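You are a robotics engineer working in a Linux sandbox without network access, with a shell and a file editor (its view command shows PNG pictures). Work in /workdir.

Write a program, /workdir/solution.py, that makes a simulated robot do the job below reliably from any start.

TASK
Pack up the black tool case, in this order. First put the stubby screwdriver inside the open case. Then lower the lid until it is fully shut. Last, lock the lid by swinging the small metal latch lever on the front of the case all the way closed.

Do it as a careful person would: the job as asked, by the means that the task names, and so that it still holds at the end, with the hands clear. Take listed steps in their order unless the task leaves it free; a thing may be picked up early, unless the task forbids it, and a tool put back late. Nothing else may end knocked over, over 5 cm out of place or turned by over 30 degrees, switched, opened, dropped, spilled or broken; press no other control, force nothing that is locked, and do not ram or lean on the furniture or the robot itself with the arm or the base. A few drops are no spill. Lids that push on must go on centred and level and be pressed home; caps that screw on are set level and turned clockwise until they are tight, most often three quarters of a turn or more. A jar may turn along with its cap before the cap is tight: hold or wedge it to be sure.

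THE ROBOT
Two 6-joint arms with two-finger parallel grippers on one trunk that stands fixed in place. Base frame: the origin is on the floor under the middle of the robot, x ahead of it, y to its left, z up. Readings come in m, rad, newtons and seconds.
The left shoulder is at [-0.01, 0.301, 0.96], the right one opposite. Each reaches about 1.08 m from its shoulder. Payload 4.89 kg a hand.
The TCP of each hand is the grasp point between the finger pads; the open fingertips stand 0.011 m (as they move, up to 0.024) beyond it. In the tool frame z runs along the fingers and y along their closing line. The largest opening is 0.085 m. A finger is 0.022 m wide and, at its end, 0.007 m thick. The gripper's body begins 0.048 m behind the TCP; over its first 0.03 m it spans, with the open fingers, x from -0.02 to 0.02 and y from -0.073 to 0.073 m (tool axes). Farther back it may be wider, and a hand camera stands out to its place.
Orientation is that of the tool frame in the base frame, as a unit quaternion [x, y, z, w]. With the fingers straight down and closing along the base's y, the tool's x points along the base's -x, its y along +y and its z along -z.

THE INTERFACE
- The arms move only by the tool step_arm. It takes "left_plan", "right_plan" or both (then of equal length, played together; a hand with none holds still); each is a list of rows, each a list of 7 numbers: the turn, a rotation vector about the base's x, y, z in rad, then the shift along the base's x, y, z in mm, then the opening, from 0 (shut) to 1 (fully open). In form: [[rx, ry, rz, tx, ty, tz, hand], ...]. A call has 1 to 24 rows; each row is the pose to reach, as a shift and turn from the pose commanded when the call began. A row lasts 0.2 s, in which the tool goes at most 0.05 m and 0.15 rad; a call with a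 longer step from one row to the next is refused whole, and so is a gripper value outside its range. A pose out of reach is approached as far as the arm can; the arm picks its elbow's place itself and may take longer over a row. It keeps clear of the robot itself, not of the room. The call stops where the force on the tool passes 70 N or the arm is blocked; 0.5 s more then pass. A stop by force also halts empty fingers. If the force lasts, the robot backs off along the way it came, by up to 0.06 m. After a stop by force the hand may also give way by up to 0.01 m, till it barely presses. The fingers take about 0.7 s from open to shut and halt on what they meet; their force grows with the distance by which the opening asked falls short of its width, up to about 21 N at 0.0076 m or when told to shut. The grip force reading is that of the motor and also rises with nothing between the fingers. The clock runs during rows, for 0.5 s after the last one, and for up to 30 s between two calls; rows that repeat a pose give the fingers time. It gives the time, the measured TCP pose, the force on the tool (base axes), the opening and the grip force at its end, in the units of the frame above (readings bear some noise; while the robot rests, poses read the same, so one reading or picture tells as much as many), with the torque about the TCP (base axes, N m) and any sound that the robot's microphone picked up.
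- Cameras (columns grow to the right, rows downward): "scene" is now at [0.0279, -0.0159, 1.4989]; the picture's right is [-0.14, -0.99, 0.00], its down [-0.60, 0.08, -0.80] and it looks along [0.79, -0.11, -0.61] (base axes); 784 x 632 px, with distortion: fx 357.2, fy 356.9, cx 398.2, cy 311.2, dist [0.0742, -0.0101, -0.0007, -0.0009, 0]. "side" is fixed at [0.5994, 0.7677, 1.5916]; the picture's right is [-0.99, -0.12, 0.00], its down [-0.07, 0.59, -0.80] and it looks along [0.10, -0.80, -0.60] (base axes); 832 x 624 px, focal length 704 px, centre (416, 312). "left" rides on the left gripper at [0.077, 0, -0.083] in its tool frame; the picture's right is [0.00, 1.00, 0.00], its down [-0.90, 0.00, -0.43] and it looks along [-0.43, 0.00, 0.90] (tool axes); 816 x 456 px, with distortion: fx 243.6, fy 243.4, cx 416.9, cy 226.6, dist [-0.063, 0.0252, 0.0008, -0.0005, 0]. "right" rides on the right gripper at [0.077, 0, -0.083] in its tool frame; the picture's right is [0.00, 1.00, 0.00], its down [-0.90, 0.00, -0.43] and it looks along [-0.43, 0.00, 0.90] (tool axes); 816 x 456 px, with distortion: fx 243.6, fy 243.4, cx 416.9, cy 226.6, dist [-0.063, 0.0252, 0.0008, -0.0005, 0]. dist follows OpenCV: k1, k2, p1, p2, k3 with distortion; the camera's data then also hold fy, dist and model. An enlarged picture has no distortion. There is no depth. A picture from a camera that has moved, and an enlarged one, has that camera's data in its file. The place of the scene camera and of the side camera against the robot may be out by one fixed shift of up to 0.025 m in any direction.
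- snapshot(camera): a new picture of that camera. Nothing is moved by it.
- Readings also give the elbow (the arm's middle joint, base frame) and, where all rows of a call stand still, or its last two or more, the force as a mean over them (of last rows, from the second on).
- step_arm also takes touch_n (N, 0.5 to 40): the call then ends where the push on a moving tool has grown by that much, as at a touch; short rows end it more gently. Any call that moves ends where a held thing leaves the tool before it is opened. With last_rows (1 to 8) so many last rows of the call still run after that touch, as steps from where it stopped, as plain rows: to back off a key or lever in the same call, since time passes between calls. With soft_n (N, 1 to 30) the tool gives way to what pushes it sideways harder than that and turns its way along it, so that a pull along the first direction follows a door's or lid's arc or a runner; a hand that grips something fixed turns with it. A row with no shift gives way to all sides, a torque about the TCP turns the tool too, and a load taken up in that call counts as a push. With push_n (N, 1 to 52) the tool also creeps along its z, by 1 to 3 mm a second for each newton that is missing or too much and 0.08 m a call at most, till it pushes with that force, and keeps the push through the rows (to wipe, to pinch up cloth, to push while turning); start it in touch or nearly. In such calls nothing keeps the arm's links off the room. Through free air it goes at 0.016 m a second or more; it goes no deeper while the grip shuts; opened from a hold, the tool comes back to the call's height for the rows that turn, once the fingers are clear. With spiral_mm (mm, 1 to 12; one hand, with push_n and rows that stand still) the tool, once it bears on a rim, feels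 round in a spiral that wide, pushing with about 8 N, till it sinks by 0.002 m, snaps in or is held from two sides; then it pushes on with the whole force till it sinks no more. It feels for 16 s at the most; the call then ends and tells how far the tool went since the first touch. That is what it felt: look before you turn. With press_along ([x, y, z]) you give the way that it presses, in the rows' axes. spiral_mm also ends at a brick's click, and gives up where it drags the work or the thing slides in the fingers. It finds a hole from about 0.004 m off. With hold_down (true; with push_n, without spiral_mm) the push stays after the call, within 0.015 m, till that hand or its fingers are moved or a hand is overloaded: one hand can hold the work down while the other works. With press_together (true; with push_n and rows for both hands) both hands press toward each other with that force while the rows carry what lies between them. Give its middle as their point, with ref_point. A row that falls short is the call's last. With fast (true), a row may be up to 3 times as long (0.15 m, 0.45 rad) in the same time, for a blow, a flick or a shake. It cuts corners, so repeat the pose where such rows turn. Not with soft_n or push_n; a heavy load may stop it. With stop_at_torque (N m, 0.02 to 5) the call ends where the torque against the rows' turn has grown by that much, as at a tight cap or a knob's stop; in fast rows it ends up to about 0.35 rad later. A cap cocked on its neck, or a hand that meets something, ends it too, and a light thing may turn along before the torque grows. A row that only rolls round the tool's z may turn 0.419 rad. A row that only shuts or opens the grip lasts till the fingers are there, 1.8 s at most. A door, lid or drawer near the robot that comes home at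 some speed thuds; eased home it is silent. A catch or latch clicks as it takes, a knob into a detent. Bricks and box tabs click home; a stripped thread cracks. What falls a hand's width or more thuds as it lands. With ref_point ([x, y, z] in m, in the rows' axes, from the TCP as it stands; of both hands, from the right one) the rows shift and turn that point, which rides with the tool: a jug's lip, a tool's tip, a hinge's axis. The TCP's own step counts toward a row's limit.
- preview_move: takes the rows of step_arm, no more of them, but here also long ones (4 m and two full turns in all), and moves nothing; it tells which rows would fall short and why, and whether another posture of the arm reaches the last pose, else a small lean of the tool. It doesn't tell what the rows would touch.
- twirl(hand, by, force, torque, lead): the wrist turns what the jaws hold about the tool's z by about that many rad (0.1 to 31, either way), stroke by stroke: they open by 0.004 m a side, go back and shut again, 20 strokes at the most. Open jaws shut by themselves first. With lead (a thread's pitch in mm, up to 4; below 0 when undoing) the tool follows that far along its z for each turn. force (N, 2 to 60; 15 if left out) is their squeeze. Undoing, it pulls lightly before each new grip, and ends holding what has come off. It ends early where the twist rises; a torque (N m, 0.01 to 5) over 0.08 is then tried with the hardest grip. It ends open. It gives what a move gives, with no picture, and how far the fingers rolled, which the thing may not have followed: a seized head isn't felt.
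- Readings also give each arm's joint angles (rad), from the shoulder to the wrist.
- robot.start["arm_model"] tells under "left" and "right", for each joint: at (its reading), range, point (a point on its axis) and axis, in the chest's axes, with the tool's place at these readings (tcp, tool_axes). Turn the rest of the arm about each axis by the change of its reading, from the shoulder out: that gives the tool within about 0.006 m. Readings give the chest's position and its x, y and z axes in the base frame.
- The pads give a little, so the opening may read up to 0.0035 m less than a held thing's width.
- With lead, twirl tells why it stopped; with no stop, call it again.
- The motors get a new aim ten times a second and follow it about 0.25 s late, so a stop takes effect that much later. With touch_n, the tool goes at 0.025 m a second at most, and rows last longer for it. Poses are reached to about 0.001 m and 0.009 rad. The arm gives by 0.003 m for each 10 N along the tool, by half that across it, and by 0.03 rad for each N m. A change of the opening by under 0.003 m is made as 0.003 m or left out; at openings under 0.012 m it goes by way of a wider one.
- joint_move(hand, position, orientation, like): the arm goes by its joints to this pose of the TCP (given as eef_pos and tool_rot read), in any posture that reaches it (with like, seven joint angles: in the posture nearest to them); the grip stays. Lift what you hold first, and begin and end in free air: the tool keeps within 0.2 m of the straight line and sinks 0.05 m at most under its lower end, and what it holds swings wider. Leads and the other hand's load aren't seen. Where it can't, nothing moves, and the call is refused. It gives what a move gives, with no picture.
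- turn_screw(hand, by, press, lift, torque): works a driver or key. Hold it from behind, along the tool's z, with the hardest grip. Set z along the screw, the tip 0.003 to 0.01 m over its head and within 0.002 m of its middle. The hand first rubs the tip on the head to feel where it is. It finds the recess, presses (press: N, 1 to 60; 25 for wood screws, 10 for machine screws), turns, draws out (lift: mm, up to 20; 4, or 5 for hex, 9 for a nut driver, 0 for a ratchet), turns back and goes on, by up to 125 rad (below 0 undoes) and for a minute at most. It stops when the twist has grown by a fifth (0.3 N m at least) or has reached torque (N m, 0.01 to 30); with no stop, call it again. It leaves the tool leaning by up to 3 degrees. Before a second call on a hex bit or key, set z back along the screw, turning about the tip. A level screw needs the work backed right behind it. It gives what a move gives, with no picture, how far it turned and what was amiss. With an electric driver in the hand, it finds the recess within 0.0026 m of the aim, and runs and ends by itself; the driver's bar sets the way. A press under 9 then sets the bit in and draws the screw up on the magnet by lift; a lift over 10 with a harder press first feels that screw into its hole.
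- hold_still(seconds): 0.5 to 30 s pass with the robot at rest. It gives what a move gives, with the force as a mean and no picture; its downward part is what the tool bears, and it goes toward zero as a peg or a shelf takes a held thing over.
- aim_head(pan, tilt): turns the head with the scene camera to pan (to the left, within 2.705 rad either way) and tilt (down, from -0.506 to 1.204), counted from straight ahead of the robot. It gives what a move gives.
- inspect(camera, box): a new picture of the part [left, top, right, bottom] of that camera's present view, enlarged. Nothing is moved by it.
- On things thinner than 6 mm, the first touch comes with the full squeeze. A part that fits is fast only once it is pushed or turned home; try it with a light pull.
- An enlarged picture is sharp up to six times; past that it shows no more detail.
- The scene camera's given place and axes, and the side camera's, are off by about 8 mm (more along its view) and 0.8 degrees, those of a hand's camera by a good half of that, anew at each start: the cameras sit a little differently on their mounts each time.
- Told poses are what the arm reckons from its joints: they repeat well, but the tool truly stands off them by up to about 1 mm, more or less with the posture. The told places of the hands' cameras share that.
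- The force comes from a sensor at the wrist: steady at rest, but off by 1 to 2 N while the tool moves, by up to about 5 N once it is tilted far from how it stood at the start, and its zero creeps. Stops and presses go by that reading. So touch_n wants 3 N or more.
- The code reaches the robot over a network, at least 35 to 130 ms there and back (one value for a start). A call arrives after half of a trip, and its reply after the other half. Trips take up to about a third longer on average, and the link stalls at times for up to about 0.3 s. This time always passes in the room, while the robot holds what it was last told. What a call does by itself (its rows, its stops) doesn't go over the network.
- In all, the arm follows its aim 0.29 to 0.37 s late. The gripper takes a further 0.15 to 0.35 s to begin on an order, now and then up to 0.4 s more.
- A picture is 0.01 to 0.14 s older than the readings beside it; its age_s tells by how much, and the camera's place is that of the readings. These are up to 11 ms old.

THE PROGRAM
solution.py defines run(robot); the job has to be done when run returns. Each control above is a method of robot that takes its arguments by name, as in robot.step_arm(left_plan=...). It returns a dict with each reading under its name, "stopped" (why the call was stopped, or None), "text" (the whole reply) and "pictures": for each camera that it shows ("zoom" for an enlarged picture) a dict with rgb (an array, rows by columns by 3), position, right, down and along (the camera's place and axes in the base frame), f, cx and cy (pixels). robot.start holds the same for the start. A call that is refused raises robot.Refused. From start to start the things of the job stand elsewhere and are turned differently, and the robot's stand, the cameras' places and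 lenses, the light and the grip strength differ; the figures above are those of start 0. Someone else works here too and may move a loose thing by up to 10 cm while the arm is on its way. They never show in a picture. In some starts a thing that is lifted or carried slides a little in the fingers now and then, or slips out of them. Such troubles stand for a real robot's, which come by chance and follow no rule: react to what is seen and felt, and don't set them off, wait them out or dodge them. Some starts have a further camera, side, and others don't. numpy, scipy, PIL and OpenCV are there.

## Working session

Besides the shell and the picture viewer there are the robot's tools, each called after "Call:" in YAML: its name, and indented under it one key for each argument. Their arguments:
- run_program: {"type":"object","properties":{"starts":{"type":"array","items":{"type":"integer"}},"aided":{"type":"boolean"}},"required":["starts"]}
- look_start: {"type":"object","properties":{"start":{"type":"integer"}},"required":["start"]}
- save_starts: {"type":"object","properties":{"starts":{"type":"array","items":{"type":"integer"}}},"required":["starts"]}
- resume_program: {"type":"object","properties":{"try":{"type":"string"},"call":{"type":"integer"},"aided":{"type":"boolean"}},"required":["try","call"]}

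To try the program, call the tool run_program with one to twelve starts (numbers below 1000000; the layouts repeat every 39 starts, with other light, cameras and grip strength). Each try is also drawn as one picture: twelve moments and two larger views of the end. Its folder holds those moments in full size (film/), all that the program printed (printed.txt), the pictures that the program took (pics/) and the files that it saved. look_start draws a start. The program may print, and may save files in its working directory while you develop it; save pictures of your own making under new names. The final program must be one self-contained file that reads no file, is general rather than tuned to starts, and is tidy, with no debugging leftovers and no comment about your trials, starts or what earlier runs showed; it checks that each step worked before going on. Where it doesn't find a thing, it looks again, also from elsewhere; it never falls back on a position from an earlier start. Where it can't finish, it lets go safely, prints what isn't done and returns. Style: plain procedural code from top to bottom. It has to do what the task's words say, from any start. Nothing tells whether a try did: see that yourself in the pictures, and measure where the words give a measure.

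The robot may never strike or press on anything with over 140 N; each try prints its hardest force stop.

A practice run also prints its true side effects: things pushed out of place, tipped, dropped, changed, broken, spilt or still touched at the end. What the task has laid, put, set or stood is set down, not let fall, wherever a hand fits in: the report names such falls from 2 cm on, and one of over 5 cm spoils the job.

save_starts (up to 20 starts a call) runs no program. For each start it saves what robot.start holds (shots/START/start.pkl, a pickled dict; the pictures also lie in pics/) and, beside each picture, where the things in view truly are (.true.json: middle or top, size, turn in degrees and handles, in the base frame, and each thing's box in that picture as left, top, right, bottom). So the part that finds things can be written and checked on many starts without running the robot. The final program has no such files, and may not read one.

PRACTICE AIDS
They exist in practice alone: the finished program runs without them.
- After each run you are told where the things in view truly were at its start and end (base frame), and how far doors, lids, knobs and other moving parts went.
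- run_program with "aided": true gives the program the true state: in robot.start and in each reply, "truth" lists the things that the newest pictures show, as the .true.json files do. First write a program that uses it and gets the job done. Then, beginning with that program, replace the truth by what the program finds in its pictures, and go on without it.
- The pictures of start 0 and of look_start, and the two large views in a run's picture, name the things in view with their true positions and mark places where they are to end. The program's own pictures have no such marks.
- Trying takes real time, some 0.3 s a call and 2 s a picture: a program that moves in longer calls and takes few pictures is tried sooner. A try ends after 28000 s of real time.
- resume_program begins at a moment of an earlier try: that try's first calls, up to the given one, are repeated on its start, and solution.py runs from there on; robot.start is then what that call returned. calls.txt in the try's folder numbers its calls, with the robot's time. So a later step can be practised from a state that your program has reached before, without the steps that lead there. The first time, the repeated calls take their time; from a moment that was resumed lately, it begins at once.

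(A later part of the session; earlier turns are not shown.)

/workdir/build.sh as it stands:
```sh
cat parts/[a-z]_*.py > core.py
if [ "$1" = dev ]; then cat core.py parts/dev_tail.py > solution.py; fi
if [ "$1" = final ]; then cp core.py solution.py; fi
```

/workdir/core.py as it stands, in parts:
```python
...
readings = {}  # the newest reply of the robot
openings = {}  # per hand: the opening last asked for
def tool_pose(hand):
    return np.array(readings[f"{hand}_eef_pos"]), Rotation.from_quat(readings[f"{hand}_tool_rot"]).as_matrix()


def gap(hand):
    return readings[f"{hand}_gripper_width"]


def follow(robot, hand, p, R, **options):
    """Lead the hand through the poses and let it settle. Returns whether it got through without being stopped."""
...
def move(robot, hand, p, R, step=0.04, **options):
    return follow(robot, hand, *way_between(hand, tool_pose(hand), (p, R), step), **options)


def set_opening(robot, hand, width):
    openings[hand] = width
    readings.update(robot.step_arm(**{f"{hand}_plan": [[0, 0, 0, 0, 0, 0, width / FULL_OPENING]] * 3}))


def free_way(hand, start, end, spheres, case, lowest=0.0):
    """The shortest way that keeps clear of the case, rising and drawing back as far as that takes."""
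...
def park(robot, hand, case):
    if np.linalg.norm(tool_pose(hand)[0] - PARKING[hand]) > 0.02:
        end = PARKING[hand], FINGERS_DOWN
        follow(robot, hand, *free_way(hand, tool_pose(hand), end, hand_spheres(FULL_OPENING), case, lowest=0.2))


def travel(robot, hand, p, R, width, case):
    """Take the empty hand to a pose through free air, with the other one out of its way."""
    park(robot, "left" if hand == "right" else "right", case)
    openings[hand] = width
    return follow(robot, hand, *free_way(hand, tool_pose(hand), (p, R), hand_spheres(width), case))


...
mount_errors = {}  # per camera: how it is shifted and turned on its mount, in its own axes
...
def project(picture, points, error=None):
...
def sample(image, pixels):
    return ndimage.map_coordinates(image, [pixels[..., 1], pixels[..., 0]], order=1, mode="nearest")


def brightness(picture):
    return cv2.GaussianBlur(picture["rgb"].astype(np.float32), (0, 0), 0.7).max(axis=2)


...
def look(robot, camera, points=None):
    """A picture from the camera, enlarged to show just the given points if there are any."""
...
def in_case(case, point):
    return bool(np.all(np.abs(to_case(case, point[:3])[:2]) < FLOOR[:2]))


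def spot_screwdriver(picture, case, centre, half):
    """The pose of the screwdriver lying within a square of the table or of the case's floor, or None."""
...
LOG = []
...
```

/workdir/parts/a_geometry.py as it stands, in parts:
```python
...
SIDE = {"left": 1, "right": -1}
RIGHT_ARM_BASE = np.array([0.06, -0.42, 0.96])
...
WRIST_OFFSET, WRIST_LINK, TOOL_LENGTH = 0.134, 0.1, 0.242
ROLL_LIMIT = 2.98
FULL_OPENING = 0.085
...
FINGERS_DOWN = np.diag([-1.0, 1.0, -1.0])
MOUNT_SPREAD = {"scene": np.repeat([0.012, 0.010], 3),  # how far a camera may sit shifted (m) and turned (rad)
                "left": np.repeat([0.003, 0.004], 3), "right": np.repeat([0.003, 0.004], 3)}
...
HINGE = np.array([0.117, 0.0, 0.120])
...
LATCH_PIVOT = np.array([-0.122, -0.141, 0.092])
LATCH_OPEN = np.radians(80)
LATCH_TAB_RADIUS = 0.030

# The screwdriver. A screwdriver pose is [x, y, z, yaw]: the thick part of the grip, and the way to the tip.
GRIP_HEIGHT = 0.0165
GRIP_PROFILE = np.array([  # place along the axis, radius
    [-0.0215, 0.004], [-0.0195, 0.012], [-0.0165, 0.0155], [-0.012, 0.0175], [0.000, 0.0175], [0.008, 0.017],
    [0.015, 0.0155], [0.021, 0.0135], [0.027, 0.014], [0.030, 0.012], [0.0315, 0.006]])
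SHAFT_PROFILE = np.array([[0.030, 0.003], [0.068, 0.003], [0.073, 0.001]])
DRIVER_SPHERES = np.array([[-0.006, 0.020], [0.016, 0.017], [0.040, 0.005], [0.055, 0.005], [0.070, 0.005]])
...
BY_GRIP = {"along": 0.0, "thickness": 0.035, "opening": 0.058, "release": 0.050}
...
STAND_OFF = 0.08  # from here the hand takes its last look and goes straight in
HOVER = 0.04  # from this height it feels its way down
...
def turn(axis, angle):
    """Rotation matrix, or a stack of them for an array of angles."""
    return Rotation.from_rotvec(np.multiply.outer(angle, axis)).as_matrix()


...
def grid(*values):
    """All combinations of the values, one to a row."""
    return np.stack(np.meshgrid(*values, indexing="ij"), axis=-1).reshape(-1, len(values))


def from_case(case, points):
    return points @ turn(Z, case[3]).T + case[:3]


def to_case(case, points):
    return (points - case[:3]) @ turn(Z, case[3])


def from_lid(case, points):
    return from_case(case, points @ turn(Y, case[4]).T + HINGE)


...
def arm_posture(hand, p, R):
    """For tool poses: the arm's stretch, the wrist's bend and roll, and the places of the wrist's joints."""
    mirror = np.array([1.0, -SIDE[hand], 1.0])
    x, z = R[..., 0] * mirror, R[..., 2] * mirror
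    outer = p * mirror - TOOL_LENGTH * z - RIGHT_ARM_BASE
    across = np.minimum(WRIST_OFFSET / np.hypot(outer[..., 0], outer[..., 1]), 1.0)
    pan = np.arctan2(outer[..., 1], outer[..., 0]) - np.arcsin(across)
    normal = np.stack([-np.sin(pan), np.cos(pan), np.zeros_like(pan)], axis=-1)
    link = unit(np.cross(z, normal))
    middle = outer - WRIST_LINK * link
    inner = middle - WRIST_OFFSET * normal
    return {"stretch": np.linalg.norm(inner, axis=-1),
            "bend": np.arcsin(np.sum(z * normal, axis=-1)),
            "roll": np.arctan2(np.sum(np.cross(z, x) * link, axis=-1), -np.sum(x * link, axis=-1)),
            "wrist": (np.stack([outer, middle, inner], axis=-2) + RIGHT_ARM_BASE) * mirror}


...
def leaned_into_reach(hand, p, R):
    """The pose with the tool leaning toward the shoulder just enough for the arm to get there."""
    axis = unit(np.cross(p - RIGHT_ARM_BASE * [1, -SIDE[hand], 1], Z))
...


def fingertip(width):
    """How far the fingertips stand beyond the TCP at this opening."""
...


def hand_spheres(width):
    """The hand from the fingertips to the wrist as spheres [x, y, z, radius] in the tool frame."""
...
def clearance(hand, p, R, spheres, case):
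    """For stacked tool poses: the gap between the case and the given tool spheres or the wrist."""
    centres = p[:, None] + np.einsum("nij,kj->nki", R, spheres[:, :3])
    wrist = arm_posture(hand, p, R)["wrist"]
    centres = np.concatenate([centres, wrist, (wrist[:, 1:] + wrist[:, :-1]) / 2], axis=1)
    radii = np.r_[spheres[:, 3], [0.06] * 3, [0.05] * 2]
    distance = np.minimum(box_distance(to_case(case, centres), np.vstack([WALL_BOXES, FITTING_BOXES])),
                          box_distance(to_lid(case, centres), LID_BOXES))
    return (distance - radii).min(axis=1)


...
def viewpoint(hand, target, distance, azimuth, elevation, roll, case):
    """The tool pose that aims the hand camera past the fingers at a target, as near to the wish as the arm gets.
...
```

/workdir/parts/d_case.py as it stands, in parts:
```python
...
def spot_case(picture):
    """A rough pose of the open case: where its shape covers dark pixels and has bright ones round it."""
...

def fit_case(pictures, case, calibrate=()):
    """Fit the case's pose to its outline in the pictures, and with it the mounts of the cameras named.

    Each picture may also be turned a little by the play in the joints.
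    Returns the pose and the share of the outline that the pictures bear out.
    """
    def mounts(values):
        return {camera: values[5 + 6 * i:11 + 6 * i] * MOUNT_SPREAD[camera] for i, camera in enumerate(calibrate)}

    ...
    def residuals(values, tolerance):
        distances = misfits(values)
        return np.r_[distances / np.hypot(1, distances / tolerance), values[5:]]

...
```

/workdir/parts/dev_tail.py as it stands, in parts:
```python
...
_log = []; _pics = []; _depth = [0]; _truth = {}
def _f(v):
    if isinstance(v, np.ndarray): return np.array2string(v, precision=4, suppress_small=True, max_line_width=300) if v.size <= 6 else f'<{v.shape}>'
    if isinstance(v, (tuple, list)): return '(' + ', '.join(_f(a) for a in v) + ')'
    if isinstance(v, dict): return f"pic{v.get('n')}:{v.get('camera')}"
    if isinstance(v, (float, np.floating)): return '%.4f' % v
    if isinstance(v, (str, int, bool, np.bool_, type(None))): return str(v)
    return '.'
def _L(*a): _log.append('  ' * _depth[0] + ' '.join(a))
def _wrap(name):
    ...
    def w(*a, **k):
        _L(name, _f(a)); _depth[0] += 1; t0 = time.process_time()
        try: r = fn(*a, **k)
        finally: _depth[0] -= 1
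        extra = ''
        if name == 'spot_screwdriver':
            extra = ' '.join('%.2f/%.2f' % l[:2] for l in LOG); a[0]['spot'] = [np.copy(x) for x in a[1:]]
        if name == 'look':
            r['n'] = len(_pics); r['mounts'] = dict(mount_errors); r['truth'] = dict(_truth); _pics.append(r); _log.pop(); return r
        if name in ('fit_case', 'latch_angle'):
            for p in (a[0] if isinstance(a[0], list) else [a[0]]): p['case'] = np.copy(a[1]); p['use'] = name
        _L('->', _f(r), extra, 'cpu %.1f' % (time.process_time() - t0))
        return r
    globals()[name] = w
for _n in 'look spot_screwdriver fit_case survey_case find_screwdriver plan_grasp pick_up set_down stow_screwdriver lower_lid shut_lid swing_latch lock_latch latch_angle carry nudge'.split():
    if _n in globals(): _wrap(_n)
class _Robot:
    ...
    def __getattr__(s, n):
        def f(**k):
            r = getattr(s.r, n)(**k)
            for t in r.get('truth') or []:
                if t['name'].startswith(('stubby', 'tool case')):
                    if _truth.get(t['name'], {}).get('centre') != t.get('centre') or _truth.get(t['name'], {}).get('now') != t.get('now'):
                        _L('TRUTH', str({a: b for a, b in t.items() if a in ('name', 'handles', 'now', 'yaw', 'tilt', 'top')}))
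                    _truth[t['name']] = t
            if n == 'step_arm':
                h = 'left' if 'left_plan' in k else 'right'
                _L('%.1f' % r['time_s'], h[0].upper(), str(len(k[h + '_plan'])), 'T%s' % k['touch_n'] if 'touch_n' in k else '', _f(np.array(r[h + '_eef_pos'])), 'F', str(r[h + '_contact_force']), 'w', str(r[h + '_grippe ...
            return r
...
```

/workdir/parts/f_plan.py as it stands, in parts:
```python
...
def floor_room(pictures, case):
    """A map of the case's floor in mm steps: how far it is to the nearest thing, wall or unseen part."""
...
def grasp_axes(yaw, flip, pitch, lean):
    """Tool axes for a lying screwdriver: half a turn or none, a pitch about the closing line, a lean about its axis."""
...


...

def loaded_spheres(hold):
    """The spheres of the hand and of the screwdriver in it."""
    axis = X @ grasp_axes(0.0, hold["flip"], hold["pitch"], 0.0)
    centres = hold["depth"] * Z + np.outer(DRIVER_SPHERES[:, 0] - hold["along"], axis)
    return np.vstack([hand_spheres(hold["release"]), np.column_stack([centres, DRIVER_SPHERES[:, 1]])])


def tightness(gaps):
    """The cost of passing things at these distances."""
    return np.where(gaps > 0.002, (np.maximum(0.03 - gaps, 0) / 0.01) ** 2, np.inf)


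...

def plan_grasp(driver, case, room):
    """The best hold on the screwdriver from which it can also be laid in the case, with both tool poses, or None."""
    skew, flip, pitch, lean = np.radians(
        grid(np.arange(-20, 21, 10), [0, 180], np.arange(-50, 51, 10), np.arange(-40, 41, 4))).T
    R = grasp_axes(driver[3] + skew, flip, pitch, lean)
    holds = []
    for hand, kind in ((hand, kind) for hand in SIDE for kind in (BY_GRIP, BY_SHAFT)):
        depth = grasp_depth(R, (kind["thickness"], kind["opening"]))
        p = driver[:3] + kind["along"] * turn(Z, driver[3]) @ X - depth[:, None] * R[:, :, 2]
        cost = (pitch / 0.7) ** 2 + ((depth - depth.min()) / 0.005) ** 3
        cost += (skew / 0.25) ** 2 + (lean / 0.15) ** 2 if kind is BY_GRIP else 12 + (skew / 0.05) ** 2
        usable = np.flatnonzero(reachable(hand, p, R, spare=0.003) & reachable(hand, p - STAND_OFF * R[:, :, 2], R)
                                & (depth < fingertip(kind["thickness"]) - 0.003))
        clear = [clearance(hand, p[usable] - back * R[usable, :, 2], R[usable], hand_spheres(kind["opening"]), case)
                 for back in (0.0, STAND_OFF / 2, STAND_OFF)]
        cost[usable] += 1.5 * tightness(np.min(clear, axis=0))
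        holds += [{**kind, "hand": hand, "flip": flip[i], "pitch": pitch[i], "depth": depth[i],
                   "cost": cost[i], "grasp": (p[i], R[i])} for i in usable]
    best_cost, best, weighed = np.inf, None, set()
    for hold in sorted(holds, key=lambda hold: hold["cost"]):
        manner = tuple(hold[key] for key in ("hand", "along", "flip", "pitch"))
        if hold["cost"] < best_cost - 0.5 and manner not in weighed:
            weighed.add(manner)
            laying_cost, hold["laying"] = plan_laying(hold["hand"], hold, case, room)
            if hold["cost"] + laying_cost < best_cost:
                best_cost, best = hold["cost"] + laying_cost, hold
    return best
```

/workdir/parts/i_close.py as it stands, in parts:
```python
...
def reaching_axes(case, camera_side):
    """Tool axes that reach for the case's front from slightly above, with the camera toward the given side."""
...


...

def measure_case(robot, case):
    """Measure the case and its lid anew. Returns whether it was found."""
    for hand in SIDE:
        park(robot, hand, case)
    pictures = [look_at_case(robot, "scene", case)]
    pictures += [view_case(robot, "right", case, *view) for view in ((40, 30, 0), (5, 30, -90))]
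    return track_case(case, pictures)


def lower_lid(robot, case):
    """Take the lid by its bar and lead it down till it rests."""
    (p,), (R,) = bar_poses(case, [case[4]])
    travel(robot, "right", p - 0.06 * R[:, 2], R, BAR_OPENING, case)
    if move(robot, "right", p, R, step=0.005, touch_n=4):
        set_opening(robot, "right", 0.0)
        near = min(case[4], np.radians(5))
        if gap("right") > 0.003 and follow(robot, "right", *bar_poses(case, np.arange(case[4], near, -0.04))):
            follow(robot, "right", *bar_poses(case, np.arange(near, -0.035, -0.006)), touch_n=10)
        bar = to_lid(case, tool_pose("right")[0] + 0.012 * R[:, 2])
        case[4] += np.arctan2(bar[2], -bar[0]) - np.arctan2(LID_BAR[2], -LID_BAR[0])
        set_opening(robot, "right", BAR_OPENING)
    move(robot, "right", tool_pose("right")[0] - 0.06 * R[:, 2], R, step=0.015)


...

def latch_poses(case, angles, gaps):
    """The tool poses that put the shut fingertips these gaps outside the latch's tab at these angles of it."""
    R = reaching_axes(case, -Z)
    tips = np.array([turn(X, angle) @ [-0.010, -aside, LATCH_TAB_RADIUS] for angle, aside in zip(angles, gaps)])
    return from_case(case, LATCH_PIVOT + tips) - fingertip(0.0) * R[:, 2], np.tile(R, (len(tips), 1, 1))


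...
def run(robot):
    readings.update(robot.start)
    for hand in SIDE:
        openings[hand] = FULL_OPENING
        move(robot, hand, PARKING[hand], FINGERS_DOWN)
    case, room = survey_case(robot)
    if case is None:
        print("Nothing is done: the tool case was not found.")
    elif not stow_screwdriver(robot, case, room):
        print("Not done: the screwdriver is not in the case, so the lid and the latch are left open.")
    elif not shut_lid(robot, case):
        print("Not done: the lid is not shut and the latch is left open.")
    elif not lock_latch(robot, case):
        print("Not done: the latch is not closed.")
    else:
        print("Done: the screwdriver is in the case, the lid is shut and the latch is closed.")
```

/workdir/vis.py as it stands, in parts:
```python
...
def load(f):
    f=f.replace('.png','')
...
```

```bash
cd /workdir && python3 - <<'EOF'
a=open('parts/a_geometry.py').read()
a=a.replace('''            "wrist": (np.stack([outer, middle, inner], axis=-2) + RIGHT_ARM_BASE) * mirror}''','''            "spine": (np.stack(spine, axis=-2) + RIGHT_ARM_BASE) * mirror}''')
a=a.replace('''    return {"stretch"''','''    spine = [outer, (outer + middle) / 2, middle, (middle + inner) / 2, inner, 0.88 * inner, 0.76 * inner]
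    return {"stretch"''').replace("and the places of the wrist's joints","and points along wrist and forearm")
old=a[a.index("    centres = p[:, None] + np.einsum"):a.index("    distance = np.minimum(box_distance")]
a=a.replace(old,'''    centres = np.concatenate([p[:, None] + spheres[:, :3] @ R.transpose(0, 2, 1), arm_posture(hand, p, R)["spine"]], axis=1)
    radii = np.r_[spheres[:, 3], SPINE_RADII]
''').replace("or the wrist.","or the arm.")
a=a.replace("ROLL_LIMIT = ","SPINE_RADII = [0.06, 0.05, 0.06, 0.05, 0.06, 0.05, 0.05]  # the bulk of the wrist and the forearm\nROLL_LIMIT = ")
open('parts/a_geometry.py','w').write(a)

f=open('parts/f_plan.py').read()
old=f[f.index("def loaded_spheres"):f.index("def tightness")]
f=f.replace(old,'''def loaded_spheres(hold):
    """The spheres of the hand and of the screwdriver in it, whether or not the pads have turned it square."""
    axes = X @ grasp_axes(0.0, hold["flip"], hold["pitch"], 0.0), hold["axis"]
    centres = [hold["depth"] * Z + np.outer(DRIVER_SPHERES[:, 0] - hold["along"], axis) for axis in axes]
    return np.vstack([hand_spheres(hold["release"]), *(np.column_stack([c, DRIVER_SPHERES[:, 1]]) for c in centres)])


''')
f=f.replace("def plan_grasp(driver, case, room):","def plan_grasp(driver, case, room, tried=()):").replace('''with both tool poses, or None."""''','''with both tool poses, or None.

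    Places where the hand has tried already count against a hold.
    """''')
f=f.replace("    holds = []\n","    axis, holds = turn(Z, driver[3]) @ X, []\n").replace('''kind["along"] * turn(Z, driver[3]) @ X''','''kind["along"] * axis''')
f=f.replace('''        usable = np.flatnonzero(''','''        cost += sum(7 * (np.linalg.norm(p - place, axis=1) < 0.025) for place in tried)
        usable = np.flatnonzero(''').replace('''"cost": cost[i], "grasp"''','''"axis": axis @ R[i], "cost": cost[i], "grasp"''')
open('parts/f_plan.py','w').write(f)

d=open('parts/d_case.py').read()
d=d.replace("def fit_case(pictures, case, calibrate=()):","def fit_case(pictures, case, calibrate=(), keep_height=False):")
d=d.replace("distances / tolerance), values[5:]]","distances / tolerance), values[5:], 1e5 * keep_height * (values[2] - case[2])]")
open('parts/d_case.py','w').write(d)
EOF
cat > parts/g_survey.py <<'EOF'
# ---------------------------------------------------------------- looking round

def look_at_case(robot, camera, case):
    body = from_case(case, grid([-0.16, 0.17], [-0.25, 0.25], [-0.01, 0.13]))
    return look(robot, camera, np.vstack([body, from_lid(case, grid([-0.3], [-0.25, 0.25], [-0.02, 0.05]))]))


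def view_case(robot, hand, case, azimuth, elevation, roll):
    """A picture of the case from a hand's camera. The angles are those for the left hand, in degrees."""
    target = from_case(case, np.array([0.02, 0.0, 0.08 + 0.07 * np.sin(case[4])]))
    pose = viewpoint(hand, target, 0.5, azimuth * SIDE[hand], elevation, roll * SIDE[hand], case)
    travel(robot, hand, *pose, FULL_OPENING, case)
    return look_at_case(robot, hand, case)


def feel_height(robot, case):
    """Correct the case's height by touching the top of its front wall. Returns whether the wall was there."""
    on_wall = from_case(case, np.array([-0.112, -0.1, HINGE[2] + fingertip(0.0)]))
    p, R = leaned_into_reach("right", on_wall + 0.03 * Z, turn(Z, case[3]) @ FINGERS_DOWN)
    travel(robot, "right", p, R, 0.0, case)
    touched = not move(robot, "right", on_wall - 0.012 * Z, R, step=0.002, touch_n=3)
    if touched:
        case[2] += tool_pose("right")[0][2] - on_wall[2]
    move(robot, "right", p, R, step=0.015)
    return touched


def survey_case(robot):
    """Find the open case and measure it from all round. Returns its pose and the map of its floor, or None twice."""
    for pan, tilt in ((0.05, 0.68), (-0.4, 0.6), (0.5, 0.6), (0.0, 0.45)):
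        readings.update(robot.aim_head(pan=pan, tilt=tilt))
        mount_errors.update({camera: np.zeros(6) for camera in MOUNT_SPREAD})
        case = spot_case(look(robot, "scene"))
        if case is None:
            continue
        pictures = [look_at_case(robot, "scene", case)]
        case, share = fit_case(pictures, case)
        if share < 0.35:
            continue
        for hand in SIDE:
            pictures += [view_case(robot, hand, case, *view) for view in ((10, 40, -90), (40, 30, 0), (20, 70, 90))]
        case, share = fit_case(pictures, case, calibrate=MOUNT_SPREAD)
        if share > 0.75 and feel_height(robot, case):
            case = fit_case(pictures, case, calibrate=MOUNT_SPREAD, keep_height=True)[0]
            return case, floor_room(pictures[3::3], case)
        park(robot, "right", case)
    return None, None


def measure_case(robot, case):
    """Bring the pose of the case and its lid up to date. Returns whether it was found."""
    for hand in SIDE:
        park(robot, hand, case)
    pictures = [look_at_case(robot, "scene", case)]
    pictures += [view_case(robot, "right", case, *view) for view in ((40, 30, 0), (10, 30, -90))]
    for lid in (case[4], 0.0):
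        fitted, share = fit_case(pictures, np.r_[case[:4], lid], keep_height=True)
        if share > 0.7:
            case[:] = fitted
            return True
    return False


def look_for_screwdriver(robot, camera, case, centre, half):
    corners = np.r_[centre[:2], case[2]] + (half + 0.04) * grid([-1, 1], [-1, 1], [0])
    return spot_screwdriver(look(robot, camera, corners), case, centre, half)


def view_screwdriver(robot, case, centre, half, azimuth=20, roll=0):
    """Take the nearer hand's camera over a square of the table or the case and look for the screwdriver there."""
    hand = "left" if to_case(case, centre[:3])[1] > -0.05 else "right"
    pose = viewpoint(hand, centre[:3], 0.12 + 1.6 * half, azimuth * SIDE[hand], 80, roll * SIDE[hand], case)
    travel(robot, hand, *pose, FULL_OPENING, case)
    return look_for_screwdriver(robot, hand, case, centre, half)


def find_screwdriver(robot, case, last_place):
    """The screwdriver's pose or None. Looks where it last was, then from the head, then all round with the hands."""
    if last_place is not None:
        for azimuth, roll in ((20, 0), (70, 90)):
            driver = view_screwdriver(robot, case, np.r_[last_place[:2], case[2]], 0.16, azimuth, roll)
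            if driver is not None:
                return driver
    for hand in SIDE:
        park(robot, hand, case)
    for y in (0.45, -0.45):
        driver = look_for_screwdriver(robot, "scene", case, from_case(case, np.array([0.05, y, 0.0])), 0.26)
        if driver is not None:
            driver = view_screwdriver(robot, case, driver, 0.12)
        if driver is not None:
            return driver
    for azimuth, roll in ((20, 0), (70, 90)):
        for x, y in ((-0.05, 0.36), (0, 0.1), (0.2, 0.4), (0, -0.1), (-0.05, 0.65), (0.2, 0.68), (-0.18, 0.1), (0, -0.38)):
            driver = view_screwdriver(robot, case, from_case(case, np.array([x, y, 0.0])), 0.16, azimuth, roll)
            if driver is not None:
                return driver
    return None


EOF
cat > parts/h_stow.py <<'EOF'
# ---------------------------------------------------------------- step 1: the screwdriver

def holding(hold):
    return openings[hold["hand"]] == 0 and 0.4 * hold["thickness"] < gap(hold["hand"]) < hold["thickness"] + 0.012


def pick_up(robot, case, driver, hold):
    """Take a last look from close by, grasp the screwdriver and lift it a little. Returns whether it came along."""
    hand, (p, R) = hold["hand"], hold["grasp"]
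    if not travel(robot, hand, p - STAND_OFF * R[:, 2], R, BY_GRIP["opening"], case):
        return False
    seen = look_for_screwdriver(robot, hand, case, driver, 0.04)
    if seen is None or np.linalg.norm((seen - driver)[:3]) > 0.006 or np.cos(seen[3] - driver[3]) < np.cos(0.15):
        return False
    p = p + (seen - driver)[:3] + hold["along"] * (turn(Z, seen[3]) - turn(Z, driver[3])) @ X
    set_opening(robot, hand, hold["opening"])
    if move(robot, hand, p, R, step=0.004, touch_n=4):
        set_opening(robot, hand, 0.0)
    if not holding(hold):
        set_opening(robot, hand, hold["opening"])
    move(robot, hand, tool_pose(hand)[0] - HOVER * R[:, 2], R, step=0.008)
    return holding(hold)


def carry(robot, case, hold, p, R):
    """Carry the screwdriver to a tool pose and lower it by touch. Returns whether it is down and still held."""
    hand = hold["hand"]
    way = free_way(hand, tool_pose(hand), (p + HOVER * Z, R), loaded_spheres(hold), case, lowest=0.2)
    if not follow(robot, hand, *way):
        return False
    for force in (3, 5, 7, 7):
        if holding(hold) and tool_pose(hand)[0][2] > p[2] + 0.004:
            move(robot, hand, p - 0.006 * Z, R, step=0.0022, touch_n=force)
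    return holding(hold) and tool_pose(hand)[0][2] < p[2] + 0.015


def let_go(robot, hold):
    hand = hold["hand"]
    set_opening(robot, hand, max(hold["release"], gap(hand) + 0.009))
    p, R = tool_pose(hand)
    move(robot, hand, *leaned_into_reach(hand, p + HOVER * Z, R), step=0.008)


def stow_screwdriver(robot, case, room):
    """Lay the screwdriver in the case, picking it up anew wherever it falls. Returns whether it is seen there."""
    driver, tried = find_screwdriver(robot, case, None), []
    while driver is not None and len(tried) < 8:
        hold = plan_grasp(driver, case, room, tried)
        if hold is None:
            break
        tried.append(hold["grasp"][0])
        laid = pick_up(robot, case, driver, hold) and carry(robot, case, hold, *hold["laying"])
        blocked = holding(hold) and not laid
        if blocked:
            carry(robot, case, hold, *hold["grasp"])
        if holding(hold):
            let_go(robot, hold)
        last_place = tool_pose(hold["hand"])[0]
        if blocked and not measure_case(robot, case):
            return False
        driver = find_screwdriver(robot, case, last_place)
        if laid and driver is not None and in_case(case, driver):
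            break
    return driver is not None and in_case(case, driver)


EOF
python3 - <<'EOF'
s=open('/workdir/parts/i_close.py').read()
s=s[:s.index("def measure_case")]+s[s.index("def lower_lid"):]
old=s[s.index("def latch_poses"):s.index("def run")]
s=s.replace(old,'''def measure_latch(picture, case):
    """Fit the bright lever and its hook to the picture. Returns its pivot in the case's frame and its angle, or None."""
    rims = np.array([[y, z, np.sign(y), 0] for y in (-0.005, 0.005) for z in (-0.003, 0.002, 0.007, 0.012, 0.049, 0.052)]
                    + [[y, 0.060, 0, 1] for y in (-0.002, 0.002, 0.009, 0.014, 0.019)]
                    + [[y, 0.053, 0, -1] for y in (0.008, 0.017, 0.020)]
                    + [[y, -0.0055, 0, -1] for y in (-0.002, 0.002)] + [[0.022, 0.0565, 1, 0], [-0.005, 0.0565, -1, 0]])
    shifts = np.arange(-0.008, 0.0081, 0.0005)
    pivots = LATCH_PIVOT + grid([0.0], shifts, shifts)
    level = np.log(brightness(picture) + 10)
    best_score, best = 0.2, None
    for angle in np.radians(np.arange(-4, 88)):
        inner, outer = (sample(level, project(picture, from_case(case, pivots[:, None] + np.insert(
            rims[:, :2] + offset * rims[:, 2:], 0, -0.002, axis=1) @ turn(X, angle).T))) for offset in (-0.0007, 0.0007))
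        scores = np.clip(inner - outer, 0, 0.8).mean(axis=1)
        if scores.max() > best_score:
            best_score, best = scores.max(), (pivots[scores.argmax()], angle)
    LOG[:] = [best_score]
    return best


def view_latch(robot, case):
    """Look at the latch from close by, and again from elsewhere if need be. Returns what measure_latch does."""
    for offset in ([-0.11, -0.015, 0.07], [-0.15, 0.02, 0.10], [-0.09, -0.04, 0.05]):
        travel(robot, "right", from_case(case, LATCH_PIVOT + offset), reaching_axes(case, -Z), FULL_OPENING, case)
        around = from_case(case, LATCH_PIVOT + grid([0], [-0.08, 0.05], [-0.02, 0.08]))
        latch = measure_latch(look(robot, "right", around), case)
        if latch is not None:
            return latch
    return None


def swing_latch(robot, case, pivot):
    """Put the shut fingertips under the latch's tab and push it round until it goes no further."""
    R, (ahead, left, _) = reaching_axes(case, -Z), turn(Z, case[3]).T
    degrees = np.arange(84, -18, -2)
    gaps = np.interp(degrees, [-18, 0, 25, 70, 84], [0.003, 0.012, 0.016, 0.018, 0.026])
    tips = [turn(X, np.radians(max(a, 0))) @ [-0.010, -aside, LATCH_TAB_RADIUS] for a, aside in zip(degrees, gaps)]
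    way = from_case(case, pivot + np.array(tips)) - fingertip(0.0) * R[:, 2]
    if travel(robot, "right", way[0] - 0.06 * ahead, R, 0.0, case) and move(robot, "right", way[0], R, 0.005, touch_n=4):
        for _ in range(4):
            before = tool_pose("right")[0]
            way = way[np.argmin(np.linalg.norm(way - before, axis=1)):]
            follow(robot, "right", way, [R] * len(way), touch_n=5)
            if np.linalg.norm(tool_pose("right")[0] - before) < 0.001:
                break
        move(robot, "right", tool_pose("right")[0] - 0.008 * left, R, step=0.004)
    move(robot, "right", tool_pose("right")[0] - 0.06 * ahead, R, step=0.015)


def lock_latch(robot, case):
    """Swing the latch till it is seen to be closed. Returns whether it is."""
    latch = view_latch(robot, case)
    for _ in range(3):
        if latch is None and measure_case(robot, case):
            latch = view_latch(robot, case)
        if latch is None:
            return False
        swing_latch(robot, case, latch[0])
        latch = view_latch(robot, case)
        if latch is not None and latch[1] < np.radians(2.5):
            return True
    return False


''')
s=s.replace('''        print("Nothing is done: the tool case was not found.")
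    elif not''','''        print("Nothing is done: the tool case was not found.")
        return
    if not''')+'''    for hand in SIDE:
        park(robot, hand, case)
'''
open('/workdir/parts/i_close.py','w').write(s)
t=open('/workdir/parts/dev_tail.py').read()
t=t.replace("latch_angle","measure_latch").replace("carry nudge","carry let_go feel_height").replace('''        if name == 'look':''','''        if name == 'measure_latch': extra = '%.2f' % LOG[0]
        if name == 'look':''').replace('''    if isinstance(v, dict): return''','''    if isinstance(v, dict) and 'grasp' in v: return '%s/%s pitch%.0f lean%.0f skew%.0f depth%.0f cost%.1f lay%s lean%.0f' % (v['hand'], 'shaft' if v['along'] else 'grip', np.degrees(v['pitch']), np.degrees(np.arcsin(v['grasp'][1][2, 1])), np.degrees(np.arcsin(v['axis'][1])), v['depth'] * 1000, v['cost'], _f(v['laying'][0]), np.degrees(np.arcsin(v['laying'][1][2, 1])))
    if isinstance(v, dict): return''').replace("_L(name, _f(a)); _depth","_L(name, _f(a) if name in ('fit_case', 'spot_screwdriver') else '') if name != 'look' else 0; _depth").replace(" _log.pop(); return r"," return r").replace("str(r['stopped'] or '')[:110]","str(r['stopped'] or '').replace('the force on the tool changed by as much as was asked', 'touch').split('; the comm')[0]").replace("if a in ('name', 'handles', 'now', 'yaw', 'tilt', 'top')}))","if a in ('name', 'handles', 'now', 'yaw', 'tilt', 'top')}.values())[12:-1])")
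open('/workdir/parts/dev_tail.py','w').write(t)
EOF
sed -i '/^LATCH_OPEN/d' parts/a_geometry.py; sh build.sh dev; cat > t10.py <<'EOF'
from t2 import *
for f in sorted(glob.glob('runs/008*/pics.pkl')):
    P=pickle.load(open(f,'rb'));mount_errors.update(P[-1]['mounts'])
    c,_=fit_case(P[-5:-2],P[-3]['case'])
    for p in P[-2:]:
        t0=time.time();pv,a=measure_latch(p,c);print(f[9:16],(pv-LATCH_PIVOT)*1000,1000*(from_case(c,pv)-p['truth']['tool case latch']['pivot']),np.degrees(a).round(1),round(LOG[0],2),round(time.time()-t0,1))
EOF
python3 t10.py
```

```text
start0/ [ 0.   4.  -3.5] [-2.4  2.9 -2. ] 79.0 0.65 0.8
start0/ [ 0.   0.5 -6.5] [-2.4 -0.6 -5. ] 0.0 0.69 0.9
start1/ [ 0.  6. -2.] [-3.5  3.9 -0.3] 81.0 0.67 0.8
start1/ [ 0.   1.  -6.5] [-3.5 -1.1 -4.8] 0.0 0.67 0.8
start20 [ 0.  4. -2.] [-1.4  2.5 -0.1] 81.0 0.67 0.8
start20 [ 0.  -0.5 -6.5] [-1.4 -2.  -4.6] 1.0 0.67 0.8
start23 [0. 3. 1.] [ 2.3  2.3 -1.6] 81.0 0.65 0.7
start23 [ 0. -2. -3.] [ 2.3 -2.7 -5.6] 0.0 0.7 0.7
start32 [ 0.   6.5 -3.5] [-4.   5.9 -0.3] 80.0 0.73 1.2
start32 [ 0.   2.5 -6.5] [-4.   1.9 -3.3] 0.0 0.71 1.2
start9/ [ 0.  5. -3.] [-1.8  4.6 -1.1] 80.0 0.66 1.2
start9/ [ 0.   0.5 -6. ] [-1.8  0.1 -4.1] 0.0 0.68 1.0
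```

```bash
cd /workdir && python3 - <<'EOF'
s=open('parts/i_close.py').read()
old=s[s.index("    rims = np.array("):s.index("    shifts = np.arange(-0.008")]
s=s.replace(old,'')
old=s[s.index("        inner, outer = (sample(level"):s.index("        scores = np.clip(inner")]
s=s.replace(old,'''        rims = (np.insert(LEVER_RIM[:, :2] + out * LEVER_RIM[:, 2:], 0, -0.002, axis=1) for out in (-0.0007, 0.0007))
        inner, outer = (sample(level, project(picture, from_case(case, pivots[:, None] + rim @ turn(X, angle).T)))
                        for rim in rims)
''')
open('parts/i_close.py','w').write(s)
a=open('parts/a_geometry.py').read()
a=a.replace("LATCH_TAB_RADIUS = 0.030\n",'''LATCH_TAB_RADIUS = 0.030
LEVER_RIM = np.array(  # points (y, z) round the closed lever and its hook, and the outward direction at each
    [[y, z, np.sign(y), 0] for y in (-0.005, 0.005) for z in (-0.007, -0.002, 0.003, 0.008, 0.044, 0.047)]
    + [[y, 0.0555, 0, 1] for y in (-0.002, 0.002, 0.009, 0.014, 0.019)]
    + [[y, 0.0485, 0, -1] for y in (0.008, 0.017, 0.020)]
    + [[-0.002, -0.010, 0, -1], [0.002, -0.010, 0, -1], [0.022, 0.052, 1, 0], [-0.005, 0.052, -1, 0]])
''')
open('parts/a_geometry.py','w').write(a)
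EOF
sh build.sh dev; python3 t10.py | head -4
cat > brief.py <<'EOF'
import sys,glob,re
for f in sorted(glob.glob(f'runs/{sys.argv[1]}*/log.txt')):
    L=open(f).read().split('\n');out=[]
    for i,l in enumerate(L):
        s=l.strip()
        if i and L[i-1].strip().startswith('plan_grasp') : out.append('PLAN '+re.sub(r'lay\[.*\]','lay',s[3:]).split('  cpu')[0])
        elif i and L[i-1].strip().startswith('spot_screw'): out.append(('miss ' if 'None' in s else 'seen ')+'%.2f'%max(float(x) for x in re.findall(r'/(-?\d\.\d\d)',s)))
        elif 'stopped' in s and 'touch' not in s: out.append('STOP['+s+']')
        elif 'T4' in s and 'stopped' in s: out.append('T4STOP['+s[:40]+']')
        elif s.startswith('-> ([') and '425' in s: out.append('CASE '+s[4:s.index(']')+1])
        elif i and L[i-1].strip().startswith('measure_latch'): out.append('latch '+s[3:].split('cpu')[0].split(']')[-1].strip(', '))
        elif s.startswith(('lower_lid','let_go','carry')): out.append(s)
    print(f.split('/')[1],' | '.join(out))
EOF
```

```text
start0/ [ 0.  0. -2.] [-2.4 -1.1 -0.5] 80.0 0.67 1.0
start0/ [ 0.  0. -2.] [-2.4 -1.1 -0.5] 0.0 0.71 1.0
start1/ [ 0.  1. -2.] [-3.5 -1.1 -0.3] 80.0 0.7 0.7
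start1/ [ 0.   1.5 -2. ] [-3.5 -0.6 -0.3] 1.0 0.73 0.6
```

Call:
run_program:
  starts: [0,2,4,8,14,15,17,18,19,33,35,37]
  aided: true

```text
start 0: the program ran to its end; ended at 270 s after 95 calls; force stops 0; side effects: none; picture: runs/009_start0/film.png
truly, at the start (base frame, m): stubby screwdriver middle [0.99, 0.236, 0.776], turned 59.0 degrees; tool case top [0.97, -0.15, 0.768], turned -90.0 degrees; tool case lid middle [1.093, -0.15, 1.001], turned to 80.0 degrees (shut 0.0, open 105.0); tool case latch middle [0.843, -0.319, 0.858], turned to 80.0 degrees (shut 0.0, open 80.0)
truly, at the end (base frame, m): stubby screwdriver middle [0.965, -0.088, 0.784], turned -48.0 degrees; tool case top [0.97, -0.15, 0.768], turned -90.0 degrees; tool case lid middle [0.969, -0.15, 0.907], turned to -0.0 degrees (shut 0.0, open 105.0); tool case latch middle [0.843, -0.29, 0.881], turned to -0.0 degrees (shut 0.0, open 80.0)
truly, parts that move: tool case lid turns from 0 (shut) to 105 (open) degrees: 80 at the start, -0 to 80 on the way, -0 at the end; tool case latch turns from 0 (shut) to 80 (open) degrees: 80 at the start, -0 to 80 on the way, -0 at the end
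Done: the screwdriver is in the case, the lid is shut and the latch is closed.

start 2: the program ran to its end; ended at 275 s after 99 calls; force stops 0; side effects: none; picture: runs/009_start2/film.png
truly, at the start (base frame, m): stubby screwdriver middle [0.953, 0.16, 0.776], turned 17.0 degrees; tool case top [0.77, -0.15, 0.768], turned -90.0 degrees; tool case lid middle [0.893, -0.15, 1.001], turned to 80.0 degrees (shut 0.0, open 105.0); tool case latch middle [0.643, -0.319, 0.858], turned to 80.0 degrees (shut 0.0, open 80.0)
truly, at the end (base frame, m): stubby screwdriver middle [0.786, -0.112, 0.784], turned 45.0 degrees; tool case top [0.77, -0.15, 0.768], turned -90.0 degrees; tool case lid middle [0.769, -0.15, 0.907], turned to -0.0 degrees (shut 0.0, open 105.0); tool case latch middle [0.643, -0.29, 0.881], turned to -0.0 degrees (shut 0.0, open 80.0)
truly, parts that move: tool case lid turns from 0 (shut) to 105 (open) degrees: 80 at the start, -0 to 80.2 on the way, -0 at the end; tool case latch turns from 0 (shut) to 80 (open) degrees: 80 at the start, -0 to 80 on the way, -0 at the end
Done: the screwdriver is in the case, the lid is shut and the latch is closed.

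start 4: the program ran to its end; ended at 324 s after 112 calls; force stops 0; side effects: none; picture: runs/009_start4/film.png
truly, at the start (base frame, m): stubby screwdriver middle [0.806, 0.206, 0.776], turned 9.0 degrees; tool case top [0.92, -0.15, 0.768], turned -90.0 degrees; tool case lid middle [1.043, -0.15, 1.001], turned to 80.0 degrees (shut 0.0, open 105.0); tool case latch middle [0.793, -0.319, 0.858], turned to 80.0 degrees (shut 0.0, open 80.0)
truly, at the end (base frame, m): stubby screwdriver middle [0.956, -0.112, 0.784], turned 50.0 degrees; tool case top [0.92, -0.15, 0.768], turned -90.0 degrees; tool case lid middle [0.919, -0.15, 0.907], turned to -0.0 degrees (shut 0.0, open 105.0); tool case latch middle [0.793, -0.29, 0.881], turned to -0.0 degrees (shut 0.0, open 80.0)
truly, parts that move: tool case lid turns from 0 (shut) to 105 (open) degrees: 80 at the start, -0 to 80.1 on the way, -0 at the end; tool case latch turns from 0 (shut) to 80 (open) degrees: 80 at the start, -0 to 80 on the way, -0 at the end
Done: the screwdriver is in the case, the lid is shut and the latch is closed.

start 8: the program ran to its end; ended at 290 s after 105 calls; force stops 0; side effects: none; picture: runs/009_start8/film.png
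truly, at the start (base frame, m): stubby screwdriver middle [0.85, 0.337, 0.776], turned 97.0 degrees; tool case top [0.97, -0.15, 0.768], turned -90.0 degrees; tool case lid middle [1.093, -0.15, 1.001], turned to 80.0 degrees (shut 0.0, open 105.0); tool case latch middle [0.843, -0.319, 0.858], turned to 80.0 degrees (shut 0.0, open 80.0)
truly, at the end (base frame, m): stubby screwdriver middle [0.933, -0.055, 0.784], turned 134.0 degrees; tool case top [0.97, -0.15, 0.768], turned -90.0 degrees; tool case lid middle [0.969, -0.15, 0.907], turned to -0.0 degrees (shut 0.0, open 105.0); tool case latch middle [0.843, -0.29, 0.881], turned to -0.0 degrees (shut 0.0, open 80.0)
truly, parts that move: tool case lid turns from 0 (shut) to 105 (open) degrees: 80 at the start, -0 to 80.1 on the way, -0 at the end; tool case latch turns from 0 (shut) to 80 (open) degrees: 80 at the start, -0 to 80 on the way, -0 at the end
Done: the screwdriver is in the case, the lid is shut and the latch is closed.

start 14: the program ran to its end; ended at 267 s after 95 calls; force stops 0; side effects: none; picture: runs/009_start14/film.png
truly, at the start (base frame, m): stubby screwdriver middle [0.728, 0.491, 0.776], turned 131.0 degrees; tool case top [0.87, -0.05, 0.768], turned -90.0 degrees; tool case lid middle [0.993, -0.05, 1.001], turned to 80.0 degrees (shut 0.0, open 105.0); tool case latch middle [0.743, -0.219, 0.858], turned to 80.0 degrees (shut 0.0, open 80.0)
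truly, at the end (base frame, m): stubby screwdriver middle [0.832, -0.008, 0.784], turned -135.0 degrees; tool case top [0.87, -0.05, 0.768], turned -90.0 degrees; tool case lid middle [0.869, -0.05, 0.907], turned to -0.0 degrees (shut 0.0, open 105.0); tool case latch middle [0.743, -0.19, 0.881], turned to -0.0 degrees (shut 0.0, open 80.0)
truly, parts that move: tool case lid turns from 0 (shut) to 105 (open) degrees: 80 at the start, -0 to 80.1 on the way, -0 at the end; tool case latch turns from 0 (shut) to 80 (open) degrees: 80 at the start, -0 to 80 on the way, -0 at the end
Done: the screwdriver is in the case, the lid is shut and the latch is closed.

start 15: the program ran to its end; ended at 258 s after 92 calls; force stops 0; side effects: none; picture: runs/009_start15/film.png
truly, at the start (base frame, m): stubby screwdriver middle [0.877, 0.17, 0.776], turned -19.0 degrees; tool case top [0.87, -0.1, 0.768], turned -90.0 degrees; tool case lid middle [0.993, -0.1, 1.001], turned to 80.0 degrees (shut 0.0, open 105.0); tool case latch middle [0.743, -0.269, 0.858], turned to 80.0 degrees (shut 0.0, open 80.0)
truly, at the end (base frame, m): stubby screwdriver middle [0.891, -0.099, 0.784], turned -68.0 degrees; tool case top [0.87, -0.1, 0.768], turned -90.0 degrees; tool case lid middle [0.869, -0.1, 0.907], turned to -0.0 degrees (shut 0.0, open 105.0); tool case latch middle [0.743, -0.24, 0.881], turned to -0.0 degrees (shut 0.0, open 80.0)
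truly, parts that move: tool case lid turns from 0 (shut) to 105 (open) degrees: 80 at the start, -0 to 80 on the way, -0 at the end; tool case latch turns from 0 (shut) to 80 (open) degrees: 80 at the start, -0 to 80 on the way, -0 at the end
Done: the screwdriver is in the case, the lid is shut and the latch is closed.

start 17: the program ran to its end; ended at 289 s after 102 calls; force stops 0; side effects: none; picture: runs/009_start17/film.png
truly, at the start (base frame, m): stubby screwdriver middle [0.9, 0.15, 0.776], turned -90.0 degrees; tool case top [0.92, -0.2, 0.768], turned -90.0 degrees; tool case lid middle [1.043, -0.2, 1.001], turned to 80.0 degrees (shut 0.0, open 105.0); tool case latch middle [0.793, -0.369, 0.858], turned to 80.0 degrees (shut 0.0, open 80.0)
truly, at the end (base frame, m): stubby screwdriver middle [0.906, -0.121, 0.784], turned -47.0 degrees; tool case top [0.92, -0.2, 0.768], turned -90.0 degrees; tool case lid middle [0.919, -0.2, 0.907], turned to -0.0 degrees (shut 0.0, open 105.0); tool case latch middle [0.793, -0.34, 0.881], turned to -0.0 degrees (shut 0.0, open 80.0)
truly, parts that move: tool case lid turns from 0 (shut) to 105 (open) degrees: 80 at the start, -0 to 80.1 on the way, -0 at the end; tool case latch turns from 0 (shut) to 80 (open) degrees: 80 at the start, -0 to 80 on the way, -0 at the end
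Done: the screwdriver is in the case, the lid is shut and the latch is closed.

start 18: the program ran to its end; ended at 384 s after 128 calls; force stops 0; side effects: none; picture: runs/009_start18/film.png
truly, at the start (base frame, m): stubby screwdriver middle [1.024, 0.262, 0.776], turned 23.0 degrees; tool case top [0.92, -0.15, 0.768], turned -90.0 degrees; tool case lid middle [1.043, -0.15, 1.001], turned to 80.0 degrees (shut 0.0, open 105.0); tool case latch middle [0.793, -0.319, 0.858], turned to 80.0 degrees (shut 0.0, open 80.0)
truly, at the end (base frame, m): stubby screwdriver middle [0.949, -0.147, 0.784], turned -46.0 degrees; tool case top [0.92, -0.15, 0.768], turned -90.0 degrees; tool case lid middle [0.919, -0.15, 0.907], turned to -0.0 degrees (shut 0.0, open 105.0); tool case latch middle [0.793, -0.29, 0.881], turned to -0.0 degrees (shut 0.0, open 80.0)
truly, parts that move: tool case lid turns from 0 (shut) to 105 (open) degrees: 80 at the start, -0 to 80.1 on the way, -0 at the end; tool case latch turns from 0 (shut) to 80 (open) degrees: 80 at the start, -0 to 80 on the way, -0 at the end
Done: the screwdriver is in the case, the lid is shut and the latch is closed.

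start 19: the program ran to its end; ended at 242 s after 91 calls; force stops 0; side effects: none; picture: runs/009_start19/film.png
truly, at the start (base frame, m): stubby screwdriver middle [0.79, 0.18, 0.776], turned 115.0 degrees; tool case top [0.77, -0.1, 0.768], turned -90.0 degrees; tool case lid middle [0.893, -0.1, 1.001], turned to 80.0 degrees (shut 0.0, open 105.0); tool case latch middle [0.643, -0.269, 0.858], turned to 80.0 degrees (shut 0.0, open 80.0)
truly, at the end (base frame, m): stubby screwdriver middle [0.76, -0.053, 0.784], turned 116.0 degrees; tool case top [0.77, -0.1, 0.768], turned -90.0 degrees; tool case lid middle [0.769, -0.1, 0.907], turned to -0.0 degrees (shut 0.0, open 105.0); tool case latch middle [0.643, -0.24, 0.881], turned to -0.0 degrees (shut 0.0, open 80.0)
truly, parts that move: tool case lid turns from 0 (shut) to 105 (open) degrees: 80 at the start, 0 to 80.3 on the way, -0 at the end; tool case latch turns from 0 (shut) to 80 (open) degrees: 80 at the start, -0 to 80 on the way, -0 at the end
Done: the screwdriver is in the case, the lid is shut and the latch is closed.

start 33: the program ran to its end; ended at 251 s after 92 calls; force stops 0; side effects: none; picture: runs/009_start33/film.png
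truly, at the start (base frame, m): stubby screwdriver middle [0.721, 0.127, 0.776], turned 161.0 degrees; tool case top [0.82, -0.15, 0.768], turned -90.0 degrees; tool case lid middle [0.943, -0.15, 1.001], turned to 80.0 degrees (shut 0.0, open 105.0); tool case latch middle [0.693, -0.319, 0.858], turned to 80.0 degrees (shut 0.0, open 80.0)
truly, at the end (base frame, m): stubby screwdriver middle [0.812, -0.104, 0.784], turned 126.0 degrees; tool case top [0.82, -0.15, 0.768], turned -90.0 degrees; tool case lid middle [0.819, -0.15, 0.907], turned to -0.0 degrees (shut 0.0, open 105.0); tool case latch middle [0.693, -0.29, 0.881], turned to -0.0 degrees (shut 0.0, open 80.0)
truly, parts that move: tool case lid turns from 0 (shut) to 105 (open) degrees: 80 at the start, -0 to 80.1 on the way, -0 at the end; tool case latch turns from 0 (shut) to 80 (open) degrees: 80 at the start, -0 to 80 on the way, -0 at the end
Done: the screwdriver is in the case, the lid is shut and the latch is closed.

start 35: the program ran to its end; ended at 288 s after 103 calls; force stops 0; side effects: none; picture: runs/009_start35/film.png
truly, at the start (base frame, m): stubby screwdriver middle [0.991, 0.386, 0.776], turned 169.0 degrees; tool case top [0.82, -0.1, 0.768], turned -90.0 degrees; tool case lid middle [0.943, -0.1, 1.001], turned to 80.0 degrees (shut 0.0, open 105.0); tool case latch middle [0.693, -0.269, 0.858], turned to 80.0 degrees (shut 0.0, open 80.0)
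truly, at the end (base frame, m): stubby screwdriver middle [0.815, -0.055, 0.784], turned 105.0 degrees; tool case top [0.82, -0.1, 0.768], turned -90.0 degrees; tool case lid middle [0.819, -0.1, 0.907], turned to -0.0 degrees (shut 0.0, open 105.0); tool case latch middle [0.693, -0.24, 0.881], turned to -0.0 degrees (shut 0.0, open 80.0)
truly, parts that move: tool case lid turns from 0 (shut) to 105 (open) degrees: 80 at the start, -0 to 80 on the way, -0 at the end; tool case latch turns from 0 (shut) to 80 (open) degrees: 80 at the start, -0 to 80 on the way, -0 at the end
Done: the screwdriver is in the case, the lid is shut and the latch is closed.

start 37: the program ran to its end; ended at 241 s after 91 calls; force stops 0; side effects: none; picture: runs/009_start37/film.png
truly, at the start (base frame, m): stubby screwdriver middle [0.69, 0.407, 0.776], turned -7.0 degrees; tool case top [0.82, -0.1, 0.768], turned -90.0 degrees; tool case lid middle [0.943, -0.1, 1.001], turned to 80.0 degrees (shut 0.0, open 105.0); tool case latch middle [0.693, -0.269, 0.858], turned to 80.0 degrees (shut 0.0, open 80.0)
truly, at the end (base frame, m): stubby screwdriver middle [0.837, -0.064, 0.784], turned 45.0 degrees; tool case top [0.82, -0.1, 0.768], turned -90.0 degrees; tool case lid middle [0.819, -0.1, 0.907], turned to -0.0 degrees (shut 0.0, open 105.0); tool case latch middle [0.693, -0.24, 0.881], turned to -0.0 degrees (shut 0.0, open 80.0)
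truly, parts that move: tool case lid turns from 0 (shut) to 105 (open) degrees: 80 at the start, -0 to 80.1 on the way, -0 at the end; tool case latch turns from 0 (shut) to 80 (open) degrees: 80 at the start, -0 to 80 on the way, -0 at the end
Done: the screwdriver is in the case, the lid is shut and the latch is closed.
```

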